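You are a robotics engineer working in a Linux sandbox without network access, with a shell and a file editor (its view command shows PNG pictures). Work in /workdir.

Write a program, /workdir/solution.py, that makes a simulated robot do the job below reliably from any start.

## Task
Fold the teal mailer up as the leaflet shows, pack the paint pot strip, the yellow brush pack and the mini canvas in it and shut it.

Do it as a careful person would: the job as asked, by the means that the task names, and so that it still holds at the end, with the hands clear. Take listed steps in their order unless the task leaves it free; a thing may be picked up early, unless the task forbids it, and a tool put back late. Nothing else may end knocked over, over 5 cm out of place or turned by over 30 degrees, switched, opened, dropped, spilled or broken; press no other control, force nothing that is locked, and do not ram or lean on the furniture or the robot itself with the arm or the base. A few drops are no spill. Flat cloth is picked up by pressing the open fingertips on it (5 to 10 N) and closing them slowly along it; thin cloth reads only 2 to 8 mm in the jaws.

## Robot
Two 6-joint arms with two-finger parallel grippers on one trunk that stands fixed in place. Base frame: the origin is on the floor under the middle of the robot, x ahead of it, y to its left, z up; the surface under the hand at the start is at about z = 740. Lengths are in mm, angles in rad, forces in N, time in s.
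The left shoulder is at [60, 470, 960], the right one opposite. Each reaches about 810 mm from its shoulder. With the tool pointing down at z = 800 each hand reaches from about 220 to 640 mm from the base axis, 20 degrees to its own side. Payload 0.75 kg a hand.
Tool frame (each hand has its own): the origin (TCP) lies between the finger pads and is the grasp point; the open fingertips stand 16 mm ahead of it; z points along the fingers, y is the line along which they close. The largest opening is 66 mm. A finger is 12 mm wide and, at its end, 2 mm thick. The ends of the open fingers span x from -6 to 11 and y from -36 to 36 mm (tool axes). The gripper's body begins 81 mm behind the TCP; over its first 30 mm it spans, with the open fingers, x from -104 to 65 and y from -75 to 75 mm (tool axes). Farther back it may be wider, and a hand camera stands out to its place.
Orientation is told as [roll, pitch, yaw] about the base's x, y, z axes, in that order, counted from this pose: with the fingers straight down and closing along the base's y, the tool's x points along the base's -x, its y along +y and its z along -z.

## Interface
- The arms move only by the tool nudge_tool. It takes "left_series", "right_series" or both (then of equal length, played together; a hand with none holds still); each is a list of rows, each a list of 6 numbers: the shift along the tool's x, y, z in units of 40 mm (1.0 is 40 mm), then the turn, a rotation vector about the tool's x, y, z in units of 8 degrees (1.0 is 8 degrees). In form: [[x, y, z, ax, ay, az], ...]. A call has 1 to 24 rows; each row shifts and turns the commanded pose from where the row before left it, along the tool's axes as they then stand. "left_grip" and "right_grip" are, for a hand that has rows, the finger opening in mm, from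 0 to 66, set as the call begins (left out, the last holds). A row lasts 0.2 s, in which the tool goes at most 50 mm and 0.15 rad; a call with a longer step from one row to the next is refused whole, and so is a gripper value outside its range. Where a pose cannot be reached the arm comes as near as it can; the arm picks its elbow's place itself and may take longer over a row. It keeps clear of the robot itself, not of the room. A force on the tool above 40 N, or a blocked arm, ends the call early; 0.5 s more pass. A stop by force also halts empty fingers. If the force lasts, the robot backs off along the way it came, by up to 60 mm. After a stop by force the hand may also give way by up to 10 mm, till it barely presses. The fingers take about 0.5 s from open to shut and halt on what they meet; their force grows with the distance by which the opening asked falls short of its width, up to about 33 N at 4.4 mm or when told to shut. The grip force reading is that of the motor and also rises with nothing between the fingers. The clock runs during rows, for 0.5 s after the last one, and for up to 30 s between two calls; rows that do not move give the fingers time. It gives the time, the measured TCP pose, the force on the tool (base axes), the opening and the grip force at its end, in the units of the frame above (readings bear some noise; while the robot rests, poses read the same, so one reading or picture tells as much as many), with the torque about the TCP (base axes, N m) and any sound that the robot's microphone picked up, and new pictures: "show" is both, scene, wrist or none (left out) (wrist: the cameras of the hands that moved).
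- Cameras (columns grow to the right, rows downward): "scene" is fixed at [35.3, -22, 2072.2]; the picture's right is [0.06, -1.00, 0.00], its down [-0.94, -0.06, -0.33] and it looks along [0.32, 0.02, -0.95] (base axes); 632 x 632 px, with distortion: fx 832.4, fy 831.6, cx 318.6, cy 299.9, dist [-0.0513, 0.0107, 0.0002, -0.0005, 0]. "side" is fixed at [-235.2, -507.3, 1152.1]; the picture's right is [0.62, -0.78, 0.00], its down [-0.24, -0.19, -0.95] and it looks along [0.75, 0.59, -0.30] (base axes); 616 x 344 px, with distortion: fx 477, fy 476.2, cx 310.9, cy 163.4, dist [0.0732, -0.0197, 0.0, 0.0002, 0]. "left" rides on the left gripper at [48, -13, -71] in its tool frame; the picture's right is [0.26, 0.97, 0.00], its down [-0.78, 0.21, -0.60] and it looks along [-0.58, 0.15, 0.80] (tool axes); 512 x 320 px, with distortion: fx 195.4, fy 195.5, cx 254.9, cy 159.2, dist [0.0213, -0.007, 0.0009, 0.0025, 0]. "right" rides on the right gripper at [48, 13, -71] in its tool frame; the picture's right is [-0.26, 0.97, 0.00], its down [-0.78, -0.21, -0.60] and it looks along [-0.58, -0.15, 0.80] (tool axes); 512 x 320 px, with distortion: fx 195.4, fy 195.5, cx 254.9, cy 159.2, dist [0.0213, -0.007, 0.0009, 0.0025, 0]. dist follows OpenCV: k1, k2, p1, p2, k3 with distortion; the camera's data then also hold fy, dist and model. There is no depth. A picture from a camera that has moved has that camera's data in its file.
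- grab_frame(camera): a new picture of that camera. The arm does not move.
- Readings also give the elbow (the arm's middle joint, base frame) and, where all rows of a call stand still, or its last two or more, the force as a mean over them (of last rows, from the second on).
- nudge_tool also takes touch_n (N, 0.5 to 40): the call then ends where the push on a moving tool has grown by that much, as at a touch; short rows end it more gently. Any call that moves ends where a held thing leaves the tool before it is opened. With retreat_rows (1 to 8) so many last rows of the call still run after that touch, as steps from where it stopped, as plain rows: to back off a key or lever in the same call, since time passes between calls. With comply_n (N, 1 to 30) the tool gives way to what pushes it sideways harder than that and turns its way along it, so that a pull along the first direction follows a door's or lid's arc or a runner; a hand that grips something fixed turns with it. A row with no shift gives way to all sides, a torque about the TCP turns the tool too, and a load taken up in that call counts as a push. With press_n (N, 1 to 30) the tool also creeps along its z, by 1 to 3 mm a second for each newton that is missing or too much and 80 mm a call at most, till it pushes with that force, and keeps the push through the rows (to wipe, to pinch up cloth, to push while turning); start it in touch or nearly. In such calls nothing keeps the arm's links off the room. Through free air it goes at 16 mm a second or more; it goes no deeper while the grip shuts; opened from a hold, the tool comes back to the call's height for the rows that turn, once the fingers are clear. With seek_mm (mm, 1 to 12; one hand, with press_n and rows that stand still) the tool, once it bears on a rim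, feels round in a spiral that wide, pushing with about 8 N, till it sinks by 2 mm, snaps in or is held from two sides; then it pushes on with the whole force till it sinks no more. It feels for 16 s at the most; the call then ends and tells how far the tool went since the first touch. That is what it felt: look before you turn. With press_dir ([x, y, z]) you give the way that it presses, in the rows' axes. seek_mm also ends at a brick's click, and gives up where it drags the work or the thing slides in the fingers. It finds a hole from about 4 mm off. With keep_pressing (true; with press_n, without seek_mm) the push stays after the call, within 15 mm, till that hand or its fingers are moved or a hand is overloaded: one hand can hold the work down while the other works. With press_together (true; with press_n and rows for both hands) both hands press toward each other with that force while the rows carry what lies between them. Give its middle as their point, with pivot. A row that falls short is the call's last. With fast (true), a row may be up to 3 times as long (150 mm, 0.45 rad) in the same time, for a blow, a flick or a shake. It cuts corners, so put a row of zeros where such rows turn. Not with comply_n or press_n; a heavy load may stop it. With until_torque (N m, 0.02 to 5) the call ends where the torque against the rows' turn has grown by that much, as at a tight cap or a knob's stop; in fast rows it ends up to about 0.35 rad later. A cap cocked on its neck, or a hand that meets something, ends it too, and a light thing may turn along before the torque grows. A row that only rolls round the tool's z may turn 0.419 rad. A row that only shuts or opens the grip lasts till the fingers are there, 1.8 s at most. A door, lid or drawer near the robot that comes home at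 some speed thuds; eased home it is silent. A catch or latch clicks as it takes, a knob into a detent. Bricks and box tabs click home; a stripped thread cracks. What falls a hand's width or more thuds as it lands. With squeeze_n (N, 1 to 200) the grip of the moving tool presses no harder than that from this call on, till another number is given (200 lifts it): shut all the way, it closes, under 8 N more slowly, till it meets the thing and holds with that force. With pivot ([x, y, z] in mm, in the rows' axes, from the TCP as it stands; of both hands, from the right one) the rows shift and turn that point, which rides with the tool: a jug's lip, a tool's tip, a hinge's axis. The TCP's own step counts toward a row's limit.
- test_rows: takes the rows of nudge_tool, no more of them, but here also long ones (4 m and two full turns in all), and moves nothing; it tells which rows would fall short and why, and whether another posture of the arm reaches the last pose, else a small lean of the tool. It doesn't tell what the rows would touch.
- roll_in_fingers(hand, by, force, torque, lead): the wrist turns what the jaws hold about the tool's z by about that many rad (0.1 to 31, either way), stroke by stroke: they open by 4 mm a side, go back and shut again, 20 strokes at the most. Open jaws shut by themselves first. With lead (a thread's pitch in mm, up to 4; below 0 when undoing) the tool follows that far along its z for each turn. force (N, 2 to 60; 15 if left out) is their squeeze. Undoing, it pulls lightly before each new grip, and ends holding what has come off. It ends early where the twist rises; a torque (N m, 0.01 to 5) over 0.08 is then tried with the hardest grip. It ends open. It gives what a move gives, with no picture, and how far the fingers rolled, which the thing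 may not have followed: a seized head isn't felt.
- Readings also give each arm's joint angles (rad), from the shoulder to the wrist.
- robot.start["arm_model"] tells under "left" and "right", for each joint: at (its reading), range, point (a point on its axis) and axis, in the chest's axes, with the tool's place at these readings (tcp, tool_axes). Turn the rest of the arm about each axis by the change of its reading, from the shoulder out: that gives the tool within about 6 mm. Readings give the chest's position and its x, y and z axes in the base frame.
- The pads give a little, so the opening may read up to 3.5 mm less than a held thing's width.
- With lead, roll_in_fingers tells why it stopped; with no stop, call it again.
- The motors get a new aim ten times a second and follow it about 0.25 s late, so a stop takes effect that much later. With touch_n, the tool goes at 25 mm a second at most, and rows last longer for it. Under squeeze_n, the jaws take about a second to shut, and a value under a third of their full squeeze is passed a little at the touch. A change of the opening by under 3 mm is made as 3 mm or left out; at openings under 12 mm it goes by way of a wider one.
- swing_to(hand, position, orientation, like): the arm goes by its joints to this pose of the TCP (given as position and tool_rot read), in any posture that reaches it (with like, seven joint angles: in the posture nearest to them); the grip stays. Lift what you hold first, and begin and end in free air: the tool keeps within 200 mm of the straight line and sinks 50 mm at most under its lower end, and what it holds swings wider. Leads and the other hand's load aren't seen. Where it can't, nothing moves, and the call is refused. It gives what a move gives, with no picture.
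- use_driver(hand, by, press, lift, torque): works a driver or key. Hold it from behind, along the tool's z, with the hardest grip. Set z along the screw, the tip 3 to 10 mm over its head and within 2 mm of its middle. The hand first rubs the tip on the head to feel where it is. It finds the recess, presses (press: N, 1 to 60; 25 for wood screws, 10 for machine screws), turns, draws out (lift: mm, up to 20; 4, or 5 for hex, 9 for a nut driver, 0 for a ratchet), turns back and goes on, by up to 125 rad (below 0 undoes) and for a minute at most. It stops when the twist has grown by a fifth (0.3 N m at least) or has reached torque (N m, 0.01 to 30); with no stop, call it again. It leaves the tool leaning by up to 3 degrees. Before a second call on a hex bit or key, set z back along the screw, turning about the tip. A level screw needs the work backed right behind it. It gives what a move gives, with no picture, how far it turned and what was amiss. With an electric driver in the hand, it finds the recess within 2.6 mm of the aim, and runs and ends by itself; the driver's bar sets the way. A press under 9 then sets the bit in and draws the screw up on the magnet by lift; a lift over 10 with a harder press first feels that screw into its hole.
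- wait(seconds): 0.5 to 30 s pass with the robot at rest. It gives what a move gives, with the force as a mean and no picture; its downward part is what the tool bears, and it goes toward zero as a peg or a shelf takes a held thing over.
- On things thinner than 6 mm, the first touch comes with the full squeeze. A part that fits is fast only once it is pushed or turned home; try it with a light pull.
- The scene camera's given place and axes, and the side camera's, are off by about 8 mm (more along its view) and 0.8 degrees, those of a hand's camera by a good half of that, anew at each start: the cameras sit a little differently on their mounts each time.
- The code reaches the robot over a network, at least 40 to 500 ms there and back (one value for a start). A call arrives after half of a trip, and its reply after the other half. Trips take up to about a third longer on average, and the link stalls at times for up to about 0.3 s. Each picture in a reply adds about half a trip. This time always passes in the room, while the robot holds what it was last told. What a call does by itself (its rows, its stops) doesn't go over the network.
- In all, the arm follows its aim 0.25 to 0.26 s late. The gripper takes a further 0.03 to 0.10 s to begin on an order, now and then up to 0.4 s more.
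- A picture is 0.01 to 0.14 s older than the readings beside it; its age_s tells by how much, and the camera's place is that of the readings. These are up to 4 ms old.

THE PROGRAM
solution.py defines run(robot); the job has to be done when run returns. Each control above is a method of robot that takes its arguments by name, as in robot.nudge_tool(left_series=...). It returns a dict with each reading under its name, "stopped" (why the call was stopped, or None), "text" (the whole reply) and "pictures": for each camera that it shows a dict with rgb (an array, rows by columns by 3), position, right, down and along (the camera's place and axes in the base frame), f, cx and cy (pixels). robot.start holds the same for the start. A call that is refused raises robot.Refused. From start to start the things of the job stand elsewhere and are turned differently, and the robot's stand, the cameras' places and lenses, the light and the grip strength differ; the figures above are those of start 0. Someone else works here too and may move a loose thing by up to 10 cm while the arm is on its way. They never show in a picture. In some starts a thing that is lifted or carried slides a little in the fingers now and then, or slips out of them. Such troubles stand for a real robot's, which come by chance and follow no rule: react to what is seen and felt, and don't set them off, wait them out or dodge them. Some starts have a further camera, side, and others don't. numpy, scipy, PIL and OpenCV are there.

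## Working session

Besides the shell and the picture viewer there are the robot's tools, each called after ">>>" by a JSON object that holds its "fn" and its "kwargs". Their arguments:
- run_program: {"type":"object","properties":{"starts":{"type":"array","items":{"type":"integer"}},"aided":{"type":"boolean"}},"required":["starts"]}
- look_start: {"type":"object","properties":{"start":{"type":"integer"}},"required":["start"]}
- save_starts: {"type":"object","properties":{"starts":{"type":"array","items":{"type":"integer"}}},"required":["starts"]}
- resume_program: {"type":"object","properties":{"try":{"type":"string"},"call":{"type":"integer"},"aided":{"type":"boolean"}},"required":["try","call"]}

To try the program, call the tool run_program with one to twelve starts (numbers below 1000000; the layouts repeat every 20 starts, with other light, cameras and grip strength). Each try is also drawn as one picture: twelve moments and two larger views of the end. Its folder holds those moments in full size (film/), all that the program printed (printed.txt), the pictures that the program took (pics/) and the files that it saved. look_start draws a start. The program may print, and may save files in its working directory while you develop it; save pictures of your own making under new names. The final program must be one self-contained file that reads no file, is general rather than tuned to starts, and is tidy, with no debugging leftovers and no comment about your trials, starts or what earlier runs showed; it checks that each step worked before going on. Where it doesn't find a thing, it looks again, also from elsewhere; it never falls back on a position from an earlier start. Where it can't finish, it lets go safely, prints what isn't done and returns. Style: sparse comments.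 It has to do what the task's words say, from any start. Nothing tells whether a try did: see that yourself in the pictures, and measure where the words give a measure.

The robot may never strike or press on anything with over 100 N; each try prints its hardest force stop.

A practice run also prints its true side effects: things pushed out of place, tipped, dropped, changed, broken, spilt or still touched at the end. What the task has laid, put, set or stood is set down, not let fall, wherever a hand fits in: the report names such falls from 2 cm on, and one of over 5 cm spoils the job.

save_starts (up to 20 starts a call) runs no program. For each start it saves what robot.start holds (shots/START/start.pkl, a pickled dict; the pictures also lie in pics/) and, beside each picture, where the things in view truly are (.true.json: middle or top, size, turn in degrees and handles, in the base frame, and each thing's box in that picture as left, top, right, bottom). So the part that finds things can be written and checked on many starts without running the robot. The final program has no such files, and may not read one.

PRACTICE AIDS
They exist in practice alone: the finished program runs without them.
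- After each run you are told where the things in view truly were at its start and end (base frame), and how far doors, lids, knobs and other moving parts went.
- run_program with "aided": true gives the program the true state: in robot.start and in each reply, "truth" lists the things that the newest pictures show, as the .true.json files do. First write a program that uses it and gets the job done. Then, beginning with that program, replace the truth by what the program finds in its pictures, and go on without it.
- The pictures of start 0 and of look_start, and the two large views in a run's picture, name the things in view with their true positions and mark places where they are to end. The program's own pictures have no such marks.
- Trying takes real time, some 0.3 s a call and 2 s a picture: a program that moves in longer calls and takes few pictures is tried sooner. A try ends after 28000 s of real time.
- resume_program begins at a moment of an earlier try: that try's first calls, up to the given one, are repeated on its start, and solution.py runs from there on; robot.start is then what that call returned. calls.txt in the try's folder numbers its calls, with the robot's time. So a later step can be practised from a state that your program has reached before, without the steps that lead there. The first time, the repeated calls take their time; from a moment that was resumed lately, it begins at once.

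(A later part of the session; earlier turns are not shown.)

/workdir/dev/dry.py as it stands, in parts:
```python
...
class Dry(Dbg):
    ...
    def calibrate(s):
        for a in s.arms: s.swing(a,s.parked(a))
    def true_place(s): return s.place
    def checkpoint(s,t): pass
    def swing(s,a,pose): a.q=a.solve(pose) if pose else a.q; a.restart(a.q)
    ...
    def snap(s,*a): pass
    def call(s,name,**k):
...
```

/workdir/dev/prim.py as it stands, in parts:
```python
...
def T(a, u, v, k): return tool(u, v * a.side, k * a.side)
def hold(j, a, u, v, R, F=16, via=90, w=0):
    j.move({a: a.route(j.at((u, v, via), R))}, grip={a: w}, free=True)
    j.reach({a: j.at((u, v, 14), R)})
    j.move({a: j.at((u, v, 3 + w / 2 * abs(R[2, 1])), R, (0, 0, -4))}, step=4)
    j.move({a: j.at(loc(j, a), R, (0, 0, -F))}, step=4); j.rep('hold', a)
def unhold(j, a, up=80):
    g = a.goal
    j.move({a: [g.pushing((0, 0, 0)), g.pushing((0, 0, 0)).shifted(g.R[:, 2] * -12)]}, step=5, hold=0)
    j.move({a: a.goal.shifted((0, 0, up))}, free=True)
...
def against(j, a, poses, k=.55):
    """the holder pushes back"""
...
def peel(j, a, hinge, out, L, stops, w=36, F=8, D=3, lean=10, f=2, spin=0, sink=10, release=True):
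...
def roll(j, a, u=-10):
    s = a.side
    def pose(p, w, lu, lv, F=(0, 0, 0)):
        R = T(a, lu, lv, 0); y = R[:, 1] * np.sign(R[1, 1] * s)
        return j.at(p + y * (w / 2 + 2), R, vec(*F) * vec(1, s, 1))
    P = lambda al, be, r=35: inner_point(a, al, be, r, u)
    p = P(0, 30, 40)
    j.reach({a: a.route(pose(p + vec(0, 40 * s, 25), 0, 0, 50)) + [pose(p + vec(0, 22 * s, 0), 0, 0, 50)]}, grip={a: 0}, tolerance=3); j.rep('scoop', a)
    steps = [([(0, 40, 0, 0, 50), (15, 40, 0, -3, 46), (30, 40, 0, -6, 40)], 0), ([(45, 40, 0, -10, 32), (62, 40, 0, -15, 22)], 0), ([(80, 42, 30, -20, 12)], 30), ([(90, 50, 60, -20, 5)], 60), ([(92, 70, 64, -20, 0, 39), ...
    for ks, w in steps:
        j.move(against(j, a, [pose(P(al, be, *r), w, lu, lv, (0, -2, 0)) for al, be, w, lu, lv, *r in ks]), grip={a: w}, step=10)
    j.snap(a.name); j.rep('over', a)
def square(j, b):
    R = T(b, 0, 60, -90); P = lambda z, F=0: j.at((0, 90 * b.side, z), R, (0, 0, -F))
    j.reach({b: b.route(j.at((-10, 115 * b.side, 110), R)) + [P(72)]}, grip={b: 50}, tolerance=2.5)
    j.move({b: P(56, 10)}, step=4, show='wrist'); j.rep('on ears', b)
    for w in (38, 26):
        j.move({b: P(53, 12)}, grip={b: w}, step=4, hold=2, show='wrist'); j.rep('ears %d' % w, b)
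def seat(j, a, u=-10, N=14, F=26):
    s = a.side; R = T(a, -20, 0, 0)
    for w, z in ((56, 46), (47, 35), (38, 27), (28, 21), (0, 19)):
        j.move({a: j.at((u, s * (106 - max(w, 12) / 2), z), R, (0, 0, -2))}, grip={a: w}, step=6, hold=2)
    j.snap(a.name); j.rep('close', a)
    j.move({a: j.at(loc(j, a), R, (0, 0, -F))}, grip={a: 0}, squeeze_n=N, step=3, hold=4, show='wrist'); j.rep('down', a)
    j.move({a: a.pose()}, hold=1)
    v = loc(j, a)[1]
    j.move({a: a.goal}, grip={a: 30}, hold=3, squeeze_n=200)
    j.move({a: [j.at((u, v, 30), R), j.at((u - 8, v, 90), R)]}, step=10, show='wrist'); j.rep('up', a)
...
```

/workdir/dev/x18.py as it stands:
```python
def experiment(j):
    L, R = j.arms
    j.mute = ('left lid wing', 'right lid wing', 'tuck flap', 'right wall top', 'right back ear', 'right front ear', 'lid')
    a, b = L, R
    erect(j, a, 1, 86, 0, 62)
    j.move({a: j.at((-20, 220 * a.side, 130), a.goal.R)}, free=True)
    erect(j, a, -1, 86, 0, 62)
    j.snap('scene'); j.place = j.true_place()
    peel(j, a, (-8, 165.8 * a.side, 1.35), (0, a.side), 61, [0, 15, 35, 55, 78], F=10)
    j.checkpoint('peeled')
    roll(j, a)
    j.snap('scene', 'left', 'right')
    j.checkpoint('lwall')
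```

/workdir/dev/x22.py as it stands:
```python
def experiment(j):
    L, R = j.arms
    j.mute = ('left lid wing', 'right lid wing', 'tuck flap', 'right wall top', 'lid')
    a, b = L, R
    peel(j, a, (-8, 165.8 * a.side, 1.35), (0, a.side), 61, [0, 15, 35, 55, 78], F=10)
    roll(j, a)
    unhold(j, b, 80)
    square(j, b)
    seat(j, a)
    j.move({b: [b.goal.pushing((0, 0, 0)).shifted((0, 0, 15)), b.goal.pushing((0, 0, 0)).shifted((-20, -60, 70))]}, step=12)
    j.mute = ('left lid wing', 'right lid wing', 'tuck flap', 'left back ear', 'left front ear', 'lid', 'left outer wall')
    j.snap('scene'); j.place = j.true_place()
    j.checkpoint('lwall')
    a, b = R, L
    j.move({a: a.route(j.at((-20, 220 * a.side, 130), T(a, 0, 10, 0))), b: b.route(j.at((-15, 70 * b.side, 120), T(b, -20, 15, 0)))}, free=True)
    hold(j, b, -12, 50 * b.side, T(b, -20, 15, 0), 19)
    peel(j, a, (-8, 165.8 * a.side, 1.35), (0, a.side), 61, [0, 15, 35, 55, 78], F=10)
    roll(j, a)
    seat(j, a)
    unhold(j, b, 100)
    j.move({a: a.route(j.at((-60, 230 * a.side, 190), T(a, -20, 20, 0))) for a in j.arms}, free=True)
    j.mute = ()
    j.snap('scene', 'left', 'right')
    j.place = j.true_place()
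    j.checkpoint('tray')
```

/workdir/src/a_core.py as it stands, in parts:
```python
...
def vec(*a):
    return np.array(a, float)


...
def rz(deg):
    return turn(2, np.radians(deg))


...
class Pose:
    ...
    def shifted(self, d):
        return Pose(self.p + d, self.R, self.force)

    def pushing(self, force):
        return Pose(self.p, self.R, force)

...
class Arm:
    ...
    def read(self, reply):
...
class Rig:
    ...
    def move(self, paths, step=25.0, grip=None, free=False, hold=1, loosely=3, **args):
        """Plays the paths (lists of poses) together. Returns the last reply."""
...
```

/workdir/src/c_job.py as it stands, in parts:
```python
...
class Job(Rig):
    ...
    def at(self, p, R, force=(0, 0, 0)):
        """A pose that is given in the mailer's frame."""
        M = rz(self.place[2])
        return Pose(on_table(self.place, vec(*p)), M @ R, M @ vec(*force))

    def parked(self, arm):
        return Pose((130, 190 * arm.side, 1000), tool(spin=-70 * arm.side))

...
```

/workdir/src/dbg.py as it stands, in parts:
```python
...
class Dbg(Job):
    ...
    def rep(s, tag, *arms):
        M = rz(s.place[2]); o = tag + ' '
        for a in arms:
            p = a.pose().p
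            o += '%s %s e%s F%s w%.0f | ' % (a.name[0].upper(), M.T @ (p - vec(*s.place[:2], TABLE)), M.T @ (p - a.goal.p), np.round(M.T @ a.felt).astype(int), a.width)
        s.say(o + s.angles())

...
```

>>> {"fn": "resume_program", "kwargs": {"try": "035_start16", "call": 211, "aided": true}}

```text
start 16: the program ran to its end; ended at 598 s after 79 calls; force stops 0; side effects: none; picture: runs/041_start16/film.png
truly, at the start (base frame, mm): teal mailer middle [350.0, -20.0, 741.0], turned -93.0 degrees; paint pot strip middle [442.0, 382.0, 749.0], turned 10.0 degrees; teal mailer inside top [354.0, -20.0, 743.0], turned -93.0 degrees; yellow brush pack middle [593.0, -249.0, 748.0], turned 50.0 degrees; mini canvas middle [454.0, -358.0, 748.0], turned 92.0 degrees; teal mailer left wall top middle [360.0, 146.0, 741.0], turned to 0.0 degrees (shut 90.0, open 0.0); teal mailer left inner wall middle [362.0, 178.0, 741.0], turned to 0.0 degrees (shut 90.0, open 0.0); teal mailer left outer wall middle [358.0, 113.0, 741.0], turned to 0.0 degrees (shut 90.0, open 0.0); teal mailer left back ear middle [447.0, 102.0, 741.0], turned to 0.0 degrees (shut 90.0, open 0.0); teal mailer left front ear middle [268.0, 112.0, 741.0], turned to -0.0 degrees (shut 90.0, open 0.0); teal mailer left lid wing middle [538.0, 83.0, 741.0], turned to 0.0 degrees (shut 90.0, open 0.0); teal mailer back wall middle [441.0, -25.0, 741.0], turned to -0.0 degrees (shut 90.0, open 0.0); teal mailer right wall top middle [341.0, -185.0, 741.0], turned to 0.0 degrees (shut 90.0, open 0.0); teal mailer right inner wall middle [339.0, -218.0, 741.0], turned to 0.0 degrees (shut 90.0, open 0.0); teal mailer right outer wall middle [343.0, -153.0, 741.0], turned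 to 0.0 degrees (shut 90.0, open 0.0); teal mailer right back ear middle [433.0, -152.0, 741.0], turned to 0.0 degrees (shut 90.0, open 0.0)
truly, at the end (base frame, mm): teal mailer middle [415.0, 11.0, 741.0], turned -92.0 degrees; paint pot strip middle [442.0, 382.0, 749.0], turned 10.0 degrees; teal mailer inside top [419.0, 11.0, 743.0], turned -92.0 degrees; yellow brush pack middle [593.0, -249.0, 748.0], turned 50.0 degrees; mini canvas middle [454.0, -358.0, 748.0], turned 92.0 degrees; teal mailer left wall top middle [421.0, 154.0, 790.0], turned to 34.2 degrees (shut 90.0, open 0.0); teal mailer left inner wall middle [420.0, 128.0, 806.0], turned to 69.5 degrees (shut 90.0, open 0.0); teal mailer right lid wing middle [480.0, -105.0, 861.0], turned to 0.0 degrees (shut 90.0, open 0.0); teal mailer left lid wing middle [488.0, 122.0, 862.0], turned to 2.9 degrees (shut 90.0, open 0.0); teal mailer right wall top middle [410.0, -89.0, 802.0], turned to 69.9 degrees (shut 90.0, open 0.0); teal mailer left front ear middle [383.0, 116.0, 772.0], turned to 83.2 degrees (shut 90.0, open 0.0); teal mailer left outer wall middle [420.0, 134.0, 764.0], turned to 48.9 degrees (shut 90.0, open 0.0); teal mailer right front ear middle [374.0, -87.0, 772.0], turned to 89.5 degrees (shut 90.0, open 0.0); teal mailer right outer wall middle [410.0, -92.0, 771.0], turned to 89.6 degrees (shut 90.0, open 0.0); teal mailer right inner wall middle [411.0, -84.0, 774.0], turned to 105.9 degrees (shut 90.0, open 0.0); teal mailer left back ear middle [455.0, 113.0, 772.0], turned to 83.3 degrees (shut 90.0, open 0.0)
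truly, parts that move: teal mailer left wall top turns from 90 (shut) to 0 (open) degrees: 0 at the start, 0 to 60.9 on the way, 34.2 at the end; teal mailer left inner wall turns from 90 (shut) to 0 (open) degrees: 0 at the start, 0 to 120.5 on the way, 69.5 at the end; teal mailer left outer wall turns from 90 (shut) to 0 (open) degrees: 0 at the start, -0.1 to 90.4 on the way, 48.9 at the end; teal mailer left back ear turns from 90 (shut) to 0 (open) degrees: 0 at the start, 0 to 98.1 on the way, 83.3 at the end; teal mailer left front ear turns from 90 (shut) to 0 (open) degrees: -0 at the start, -0 to 97.8 on the way, 83.2 at the end; teal mailer left lid wing turns from 90 (shut) to 0 (open) degrees: 0 at the start, 0 to 3 on the way, 2.9 at the end; teal mailer back wall turns from 90 (shut) to 0 (open) degrees: -0 at the start, -0 to 87 on the way, 86 at the end; teal mailer right wall top turns from 90 (shut) to 0 (open) degrees: 0 at the start, 0 to 97.9 on the way, 69.9 at the end
0 z0 fw=83 lbe=96 lfe=90 liw=44 low=90 lwt=50 rbe=79 rfe=84
235 ears 38 R [  0.7 -90.1  56.8] e[ 0.7 -0.1  3.8] F[-5 -3 19] w35 | box [ 0. -1.  0.] t0 z0 lbe=91 lfe=90 liw=44 low=90 lwt=50 rbe=79 rfe=83
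236 ears 26 R [  0.  -90.9  53.9] e[ 0.  -0.9  0.9] F[-3 -2 17] w26 | box [ 0. -1.  0.] t0 z0 lbe=90 lfe=90 liw=43 low=90 lwt=50 rbe=77 rfe=82
242 snap box [ 0.1 -4.   0. ] t0 z1 fw=92 lbe=90 lfe=90 liw=120 low=90 lwt=59 rbe=77 rfe=87
242 close L [-11.5  95.6  18.8] e[-1.5 -4.4 -0.2] F[ 5 -9 -3] w8 | box [ 0.1 -4.   0. ] t0 z1 fw=92 lbe=90 lfe=90 liw=120 low=90 lwt=59 rbe=77 rfe=87
243 down L [-12.8  95.7  15.8] e[-1.3  0.1 -3. ] F[ 4 -4 20] w9 | box [ 0.1 -4.   1. ] t0 z0 fw=92 lbe=90 lfe=90 liw=119 low=90 lwt=61 rbe=77 rfe=87
246 up L [-19.5  95.4  89.6] e[-1.5 -0.3 -0.4] F[ 0  0 -4] w30 | box [ 0.1 -4.   1. ] t0 z1 lbe=89 lfe=90 liw=100 low=88 lwt=50 rbe=77 rfe=87 row=1
248 snap box [ 0.1 -4.   1. ] t0 z0 fw=88 liw=70 lwt=34 rbe=75 rfe=81 rwt=1
248 checkpoint lwall
257 hold L [-14.8  46.8  11.4] e[-1.7  2.2 -1.7] F[ 2 -1 21] w0 | box [ 0.  0. -1.] t0 z1 bw=85 fw=87 liw=87 lwt=34
261 in R [  -7.8 -209.4    4.6] e[ 0.2 -0.3  0.4] F[-3 -9 14] w37 | box [-1.  1. -1.] t0 z0 bw=87 fw=87 liw=88 lwt=34 rbe=75 row=1 rwt=1
265 peel 78 f 4.0 lag 0.0 R [  -9.9 -160.2   60.1] e[-2.   0.8 -4.1] F[-3 -6  0] w36 | box [-0.1  4.   0. ] t0 z0 bw=87 fw=87 liw=88 rbe=75 rfe=81 riw=12 row=8 rwt=52
266 off box [-0.1  4.  -1. ] t0 z0 bw=87 fw=87 liw=88 rbe=75 rfe=81 riw=2 rwt=24
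268 scoop R [  -8.  -228.5   19.7] e[ 2.  -0.7 -0.2] F[ 3  0 -4] w0 | box [-1.1  4.  -1. ] t0 z0 bw=87 fw=86 liw=88 rbe=75 riw=2 rwt=24
274 snap box [-1.1  4.  -1. ] t0 z0 fw=86 liw=88 rbe=89 rfe=89 riw=12 row=88 rwt=78
274 over R [ -9.9 -85.4  68.6] e[0.1 2.8 3.1] F[-1 -5  2] w64 | box [-1.1  4.  -1. ] t0 z0 fw=86 liw=88 rbe=89 rfe=89 riw=12 row=88 rwt=78
280 snap box [-2.1  3.  -1. ] t0 z0 bw=86 fw=86 liw=88 rbe=89 rfe=89 riw=94 row=89 rwt=77
280 close R [-13.6 -93.5  22.5] e[-3.6  6.5  3.5] F[3 6 0] w16 | box [-2.1  3.  -1. ] t0 z0 bw=86 fw=86 liw=88 rbe=89 rfe=89 riw=94 row=89 rwt=77
281 down R [-13.1 -95.1  21.3] e[ 0.5 -1.6 -1.2] F[ 1  0 24] w15 | box [-2.1  3.  -1. ] t0 z0 bw=86 fw=86 liw=88 rbe=90 rfe=90 riw=97 row=89 rwt=75
284 up R [-19.  -96.1  89.5] e[-1.  -1.1 -0.5] F[ 0  0 -3] w30 | box [-1.1  3.  -1. ] t0 z0 fw=86 liw=88 rbe=90 rfe=90 riw=106 row=90 rwt=70
290 snap box [ 0.9  3.  -1. ] t0 z0 lbe=83 lfe=83 liw=70 llw=3 low=49 lwt=34 rbe=90 rfe=90 riw=106 row=90 rwt=70
290 checkpoint tray
```

```bash
cd /workdir; head -12 runs/041_start16/lines.txt | cut -c1-180
```

```text
216 in L [-10.8 206.6   5.5] e[-2.8 -2.4  0. ] F[ 0  7 13] w37 | box [ 0. -1.  0.] t0 z0 bw=75 fw=80 lbe=76 lfe=82 rbe=77 rfe=81
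220 peel 78 f 3.0 lag -0.3 L [-10.7 158.3  66.7] e[0.1 0.  1.5] F[-4  5 10] w36 | box [ 0. -1.  0.] t0 z0 bw=75 fw=80 lbe=76 lfe=82 liw=43 lwt=38 rbe=77 rfe=81
221 off box [ 0. -1.  0.] t0 z0 bw=75 fw=80 lbe=76 lfe=82 liw=19 lwt=17 rbe=77 rfe=81
222 scoop L [-10.  227.4  21.7] e[ 0.  -0.3  1.7] F[-3  1  2] w0 | box [ 0. -1.  0.] t0 z0 bw=75 fw=80 lbe=76 lfe=82 liw=19 lwt=17 rbe=77 rfe=81
228 snap box [ 0. -1.  0.] t0 z0 bw=75 fw=80 lbe=93 lfe=89 liw=45 low=89 lwt=50 rbe=77 rfe=81
228 over L [-11.3  84.   67.9] e[-1.3 -4.2  2.5] F[-3  5  3] w64 | box [ 0. -1.  0.] t0 z0 bw=75 fw=80 lbe=93 lfe=89 liw=45 low=89 lwt=50 rbe=77 rfe=81
234 on ears R [  1.3 -89.7  60.7] e[1.3 0.3 4.7] F[-5 -5 18] w48 | box [ 0. -1.  0.] t0 z0 fw=83 lbe=96 lfe=90 liw=44 low=90 lwt=50 rbe=79 rfe=84
235 ears 38 R [  0.7 -90.1  56.8] e[ 0.7 -0.1  3.8] F[-5 -3 19] w35 | box [ 0. -1.  0.] t0 z0 lbe=91 lfe=90 liw=44 low=90 lwt=50 rbe=79 rfe=83
236 ears 26 R [  0.  -90.9  53.9] e[ 0.  -0.9  0.9] F[-3 -2 17] w26 | box [ 0. -1.  0.] t0 z0 lbe=90 lfe=90 liw=43 low=90 lwt=50 rbe=77 rfe=82
242 snap box [ 0.1 -4.   0. ] t0 z1 fw=92 lbe=90 lfe=90 liw=120 low=90 lwt=59 rbe=77 rfe=87
242 close L [-11.5  95.6  18.8] e[-1.5 -4.4 -0.2] F[ 5 -9 -3] w8 | box [ 0.1 -4.   0. ] t0 z1 fw=92 lbe=90 lfe=90 liw=120 low=90 lwt=59 rbe=77 rfe=87
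243 down L [-12.8  95.7  15.8] e[-1.3  0.1 -3. ] F[ 4 -4 20] w9 | box [ 0.1 -4.   1. ] t0 z0 fw=92 lbe=90 lfe=90 liw=119 low=90 lwt=61 rbe=77 rfe=87
```

```bash
cd /workdir; python3 - <<'E'
s=open('/workdir/dev/prim.py').read()
i=s.index("    steps = [([(0, 40")
k=s.index("def square")
s=s[:i]+"""    steps = [([(0, 40, 0, 0, 50), (15, 40, 0, -3, 46), (30, 40, 0, -6, 40), (45, 40, 0, -10, 32), (62, 40, 0, -15, 22)], 0), ([(80, 42, 28, -20, 12, 30), (90, 50, 28, -20, 8, 28), (90, 68, 28, -20, 4, 28)], 28)]
    for ks, w in steps:
        j.move(against(j, a, [pose(P(al, be, *r), w, lu, lv, (0, -1.5, 0)) for al, be, w, lu, lv, *r in ks]), grip={a: w}, step=10)
    j.snap(a.name); j.rep('over', a)
    R = T(a, -20, 0, 0)
    j.move(against(j, a, [j.at((u, s * 81, 70), R), j.at((u, s * 81, 66), R, (0, 0, -4))]), step=4, show='wrist'); j.rep('on top', a)
    for F in (12, 22):
        j.move({a: j.at((u, s * 81, 63), R, (0, 0, -F))}, step=4, hold=4, show='wrist'); j.rep('iron %d' % F, a)
    j.move({a: [j.at((u, s * 83, 63), R, (0, 0, -22)), j.at((u, s * 79, 63), R, (0, 0, -22))] * 2}, step=4, hold=2, show='wrist'); j.rep('wiggle', a)
    j.move({a: [j.at((u, s * 81, 64), R), j.at((u, s * 81, 69), R)]}, step=4, show='wrist'); j.rep('lift', a)
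    j.move({a: j.at((u, s * 80, 68), R, (0, -s, 0))}, grip={a: 62}, hold=3, show='wrist'); j.rep('wide', a)
"""+s[k:]
s=s.replace("((56, 46), (47, 35), (38, 27), (28, 21), (0, 19))","((56, 46), (47, 33), (38, 23), (28, 16), (0, 14))")
open('/workdir/dev/prim.py','w').write(s)
s=open('/workdir/dev/x22.py').read()
s=s.replace("    unhold(j, b, 80)\n    square(j, b)\n    seat(j, a)\n    j.move({b: [b.goal.pushing((0, 0, 0)).shifted((0, 0, 15)), b.goal.pushing((0, 0, 0)).shifted((-20, -60, 70))]}, step=12)\n","    seat(j, a)\n    unhold(j, b, 90)\n").replace("'right wall top', 'lid')","'right wall top', 'lid', 'right back ear', 'right front ear')")
s=s.replace("F=10)\n    roll(j, a)\n    seat(j, a)\n    unhold(j, b, 90)","F=10)\n    j.checkpoint('peeled')\n    roll(j, a)\n    seat(j, a)\n    unhold(j, b, 90)")
s=s[:s.index("    a, b = R, L")]
open('/workdir/dev/x23.py','w').write(s)
E
dev/mk x23 runs/035_start16/state_ears.txt
```

```text
(no output)
```

>>> {"fn": "resume_program", "kwargs": {"try": "035_start16", "call": 211, "aided": true}}

```text
start 16: the program ran to its end; ended at 517 s after 33 calls; force stops 3, the hardest at 47 N; side effects: kit box left inner is still touched; picture: runs/042_start16/film.png
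truly, at the start (base frame, mm): teal mailer middle [350.0, -20.0, 741.0], turned -93.0 degrees; paint pot strip middle [442.0, 382.0, 749.0], turned 10.0 degrees; teal mailer inside top [354.0, -20.0, 743.0], turned -93.0 degrees; yellow brush pack middle [593.0, -249.0, 748.0], turned 50.0 degrees; mini canvas middle [454.0, -358.0, 748.0], turned 92.0 degrees; teal mailer left wall top middle [360.0, 146.0, 741.0], turned to 0.0 degrees (shut 90.0, open 0.0); teal mailer left inner wall middle [362.0, 178.0, 741.0], turned to 0.0 degrees (shut 90.0, open 0.0); teal mailer left outer wall middle [358.0, 113.0, 741.0], turned to 0.0 degrees (shut 90.0, open 0.0); teal mailer left back ear middle [447.0, 102.0, 741.0], turned to 0.0 degrees (shut 90.0, open 0.0); teal mailer left front ear middle [268.0, 112.0, 741.0], turned to -0.0 degrees (shut 90.0, open 0.0); teal mailer left lid wing middle [538.0, 83.0, 741.0], turned to 0.0 degrees (shut 90.0, open 0.0); teal mailer back wall middle [441.0, -25.0, 741.0], turned to -0.0 degrees (shut 90.0, open 0.0); teal mailer right wall top middle [341.0, -185.0, 741.0], turned to 0.0 degrees (shut 90.0, open 0.0); teal mailer right inner wall middle [339.0, -218.0, 741.0], turned to 0.0 degrees (shut 90.0, open 0.0); teal mailer right outer wall middle [343.0, -153.0, 741.0], turned to 0.0 degrees (shut 90.0, open 0.0); teal mailer right back ear middle [433.0, -152.0, 741.0], turned to 0.0 degrees (shut 90.0, open 0.0)
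truly, at the end (base frame, mm): teal mailer middle [419.0, -9.0, 741.0], turned -90.0 degrees; paint pot strip middle [442.0, 382.0, 749.0], turned 10.0 degrees; teal mailer inside top [423.0, -9.0, 743.0], turned -90.0 degrees; yellow brush pack middle [593.0, -249.0, 748.0], turned 50.0 degrees; mini canvas middle [454.0, -358.0, 748.0], turned 92.0 degrees; teal mailer left inner wall middle [419.0, 86.0, 822.0], turned to 19.2 degrees (shut 90.0, open 0.0); teal mailer left wall top middle [419.0, 110.0, 801.0], turned to 47.7 degrees (shut 90.0, open 0.0); teal mailer left front ear middle [380.0, 93.0, 774.0], turned to 85.9 degrees (shut 90.0, open 0.0); teal mailer left outer wall middle [419.0, 103.0, 770.0], turned to 73.1 degrees (shut 90.0, open 0.0); teal mailer left lid wing middle [499.0, 105.0, 860.0], turned to 2.9 degrees (shut 90.0, open 0.0); teal mailer left back ear middle [458.0, 93.0, 774.0], turned to 85.7 degrees (shut 90.0, open 0.0); teal mailer lid middle [500.0, -9.0, 859.0], turned to -0.1 degrees (shut 90.0, open 0.0); teal mailer tuck flap middle [514.0, -9.0, 944.0], turned to 0.1 degrees (shut 90.0, open 0.0); teal mailer front wall middle [353.0, -9.0, 770.0], turned to 81.2 degrees (shut 90.0, open 0.0); teal mailer right lid wing middle [500.0, -123.0, 860.0], turned to 0.0 degrees (shut 90.0, open 0.0); teal mailer right front ear middle [380.0, -113.0, 774.0], turned to 80.9 degrees (shut 90.0, open 0.0)
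truly, parts that move: teal mailer left wall top turns from 90 (shut) to 0 (open) degrees: 0 at the start, 0 to 72.9 on the way, 47.7 at the end; teal mailer left inner wall turns from 90 (shut) to 0 (open) degrees: 0 at the start, -0.1 to 36 on the way, 19.2 at the end; teal mailer left outer wall turns from 90 (shut) to 0 (open) degrees: 0 at the start, -0.1 to 94.4 on the way, 73.1 at the end; teal mailer left back ear turns from 90 (shut) to 0 (open) degrees: 0 at the start, 0 to 114.5 on the way, 85.7 at the end; teal mailer left front ear turns from 90 (shut) to 0 (open) degrees: -0 at the start, -0 to 123.9 on the way, 85.9 at the end; teal mailer left lid wing turns from 90 (shut) to 0 (open) degrees: 0 at the start, 0 to 3 on the way, 2.9 at the end; teal mailer back wall turns from 90 (shut) to 0 (open) degrees: -0 at the start, -0 to 80.8 on the way, 80.8 at the end; teal mailer right wall top turns from 90 (shut) to 0 (open) degrees: 0 at the start, 0 to 0.6 on the way, 0.6 at the end
 66.5] e[1.3 4.1 1.3] F[-5  7 10] w37 | box [ 1.1 -2.   0. ] t0 z0 bw=75 fw=80 lbe=76 lfe=82 liw=18 lwt=56
221 off box [ 1.1 -2.   0. ] t0 z0 bw=75 fw=80 lbe=76 lfe=82 liw=5 lwt=25
221 checkpoint peeled
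222 scoop L [-10.5 226.9  21.6] e[-0.5 -0.8  1.7] F[-4  0  2] w0 | box [ 1.1 -2.   0. ] t0 z0 bw=75 fw=80 lbe=76 lfe=82 liw=5 lwt=25
225 snap box [ 0. -1.  0.] t0 z0 bw=75 fw=80 lbe=85 lfe=86 liw=14 low=77 lwt=71
225 over L [-10.6  87.1  80. ] e[-0.8 -3.1  2.8] F[-2  4  3] w28 | box [ 0. -1.  0.] t0 z0 bw=75 fw=80 lbe=85 lfe=86 liw=14 low=77 lwt=71
226 on top L [-10.7  78.2  69.7] e[-0.7 -2.8  3.7] F[0 2 9] w28 | box [ 0. -1.  0.] t0 z0 bw=75 fw=80 lbe=96 lfe=88 liw=36 low=83 lwt=60
227 iron 12 L [-10.8  76.8  69.3] e[-0.8 -4.2  6.3] F[ 1  0 19] w28 | box [ 0. -1.  0.] t0 z0 bw=75 fw=80 lbe=98 lfe=88 liw=34 low=84 lwt=62
228 iron 22 L [-10.8  77.1  69. ] e[-0.8 -3.9  6. ] F[ 1 -1 26] w28 | box [ 0. -1.  0.] t0 z0 bw=76 fw=80 lbe=98 lfe=88 liw=34 low=84 lwt=63
229 wiggle L [-10.7  76.9  68.8] e[-0.7 -2.1  5.8] F[-2  3 26] w28 | box [ 0. -1.  0.] t0 z0 bw=76 fw=80 lbe=99 lfe=88 liw=32 low=84 lwt=65
230 lift L [-10.1  77.8  73.4] e[-0.1 -3.2  4.4] F[ 1 -2  0] w28 | box [ 0. -1.  0.] t0 z0 bw=77 fw=80 lbe=88 lfe=88 liw=27 low=84 lwt=63
231 wide L [-10.2  79.3  70.2] e[-0.2 -0.7  2.2] F[-1  4  2] w62 | box [ 0. -1.  0.] t0 z0 bw=77 fw=80 lbe=93 lfe=89 liw=30 low=88 lwt=62
233 STOP stopped in row 4 (left hand): the force on the tool passed its limit at 47 N (the readings are from after the stop); the commanded pose is now the measured one | 
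235 STOP stopped in row 3 (left hand): the force on the tool passed its limit at 40 N (the readings are from after the stop); the commanded pose is now the measured one | 
236 STOP stopped in row 11 (left hand): the force on the tool passed its limit at 46 N (the readings are from after the stop); the commanded pose is now the measured one | 
237 snap box [  9.6 -15.7  -2. ] t0 z0 bw=79 fw=80 lbe=103 lfe=105 liw=21 low=93 lwt=65
237 close L [ 6.  73.7 69.8] e[0. 0. 0.] F[-1  1  4] w1 | box [  9.6 -15.7  -2. ] t0 z0 bw=79 fw=80 lbe=103 lfe=105 liw=21 low=93 lwt=65
238 down L [ 6.4 76.3 67.5] e[ 0.4  2.6 -2.3] F[-1  2 18] w0 | box [  9.6 -15.7  -2. ] t0 z0 bw=80 fw=81 lbe=96 lfe=94 liw=25 low=89 lwt=73
241 up L [-18.3  70.3  98.9] e[-0.3 -3.2  8.9] F[ 0  0 -2] w30 | box [  4.6 -15.9   1. ] t0 z0 bw=81 fw=81 lbe=87 lfe=87 liw=20 low=78 lwt=48
244 snap box [  5.7 -20.8   2. ] t0 z0 fw=81 liw=19 lwt=48 rfe=81
244 checkpoint lwall
```

```bash
cd /workdir; python3 - <<'E'
import json,glob
for s in range(20):
    f=glob.glob('shots/%d/**/*scene.true.json'%s,recursive=True)[0]
    d=json.load(open(f)); d=d if isinstance(d,list) else d.get('things',d)
    T={t['name']:t for t in d}
    print(s,' | '.join('%s %d %d %d'%(k,*T[n]['centre'][:2],T[n]['yaw']+(90 if k=='M' else 0)) for k,n in (('M','teal mailer'),('P','paint pot strip'),('B','yellow brush pack'),('C','mini canvas')) if n in T), T['teal mailer'].get('size'))
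E
cat > dev/x24.py <<'E'
def experiment(j):
    L, R = j.arms
    for a in j.arms: j.swing(a, j.parked(a))
    j.calibrate(); j.verbose = False
    j.snap('scene'); j.place = j.true_place()
    hold(j, R, 165, -50, T(R, -15, 25, -20), 20)
    peel(j, L, (180, 92, 1.35), (0, 1), 49.5, [0, 15, 35, 55, 80], F=11, release=False)
    j.call('wait', seconds=7); j.verbose = True; j.snap('left')
    j.move({L: [L.goal.pushing((0, 0, 0)).shifted(rz(j.place[2]) @ vec(0, 25, -5)), L.goal.pushing((0, 0, 0)).shifted(rz(j.place[2]) @ vec(0, 60, 0))]}, step=8); j.snap('left')
E
dev/mk x24
```

```text
0 M 363 41 -6 | P 504 285 -47 | B 616 -268 -93 | C 518 -208 -7 [206.0, 123.0, 3.0]
1 M 275 -28 1 | P 431 335 106 | B 459 -357 -81 | C 427 -202 117 [206.0, 123.0, 3.0]
2 M 328 112 33 | P 494 516 -46 | B 499 -297 -10 | C 484 -188 -170 [206.0, 123.0, 3.0]
3 M 266 21 14 | P 469 351 -97 | B 486 -291 137 | C 326 -336 -29 [206.0, 123.0, 3.0]
4 M 328 43 27 | P 355 326 -169 | B 410 -327 97 | C 550 -226 8 [206.0, 123.0, 3.0]
5 M 328 46 12 | P 654 282 -146 | B 612 -151 -59 | C 430 -272 -96 [206.0, 123.0, 3.0]
6 M 323 116 -7 | P 722 313 153 | B 577 -181 -154 | C 369 -283 -173 [206.0, 123.0, 3.0]
7 M 312 -65 -4 | P 402 263 17 | B 558 -398 -39 | C 417 -304 -58 [206.0, 123.0, 3.0]
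8 M 281 109 15 | P 534 475 169 | B 481 -166 -77 | C 264 -251 25 [206.0, 123.0, 3.0]
9 M 301 -62 34 | P 527 271 -125 | B 523 -327 -6 | C 280 -337 -174 [206.0, 123.0, 3.0]
10 M 286 10 -2 | P 467 305 61 | B 518 -186 -9 | C 357 -305 -34 [206.0, 123.0, 3.0]
11 M 356 -95 -27 | P 575 341 90 | B 560 -404 131 | C 398 -308 -141 [206.0, 123.0, 3.0]
12 M 283 -102 -10 | P 393 249 18 | B 641 -304 74 | C 417 -490 -69 [206.0, 123.0, 3.0]
13 M 307 -22 8 | P 467 380 76 | B 541 -344 149 | C 347 -329 -162 [206.0, 123.0, 3.0]
14 M 339 36 27 | P 659 412 -35 | B 571 -391 98 | C 368 -245 -81 [206.0, 123.0, 3.0]
15 M 252 -54 6 | P 453 234 29 | B 379 -378 47 | C 426 -247 -86 [206.0, 123.0, 3.0]
16 M 350 -20 -3 | P 442 382 10 | B 593 -249 50 | C 454 -358 92 [206.0, 123.0, 3.0]
17 M 338 100 -24 | P 580 298 110 | B 451 -267 -103 | C 258 -238 177 [206.0, 123.0, 3.0]
18 M 296 -3 3 | P 330 306 127 | B 543 -291 88 | C 455 -252 -152 [206.0, 123.0, 3.0]
19 M 342 -56 16 | P 468 399 -19 | B 644 -223 118 | C 286 -345 155 [206.0, 123.0, 3.0]
```

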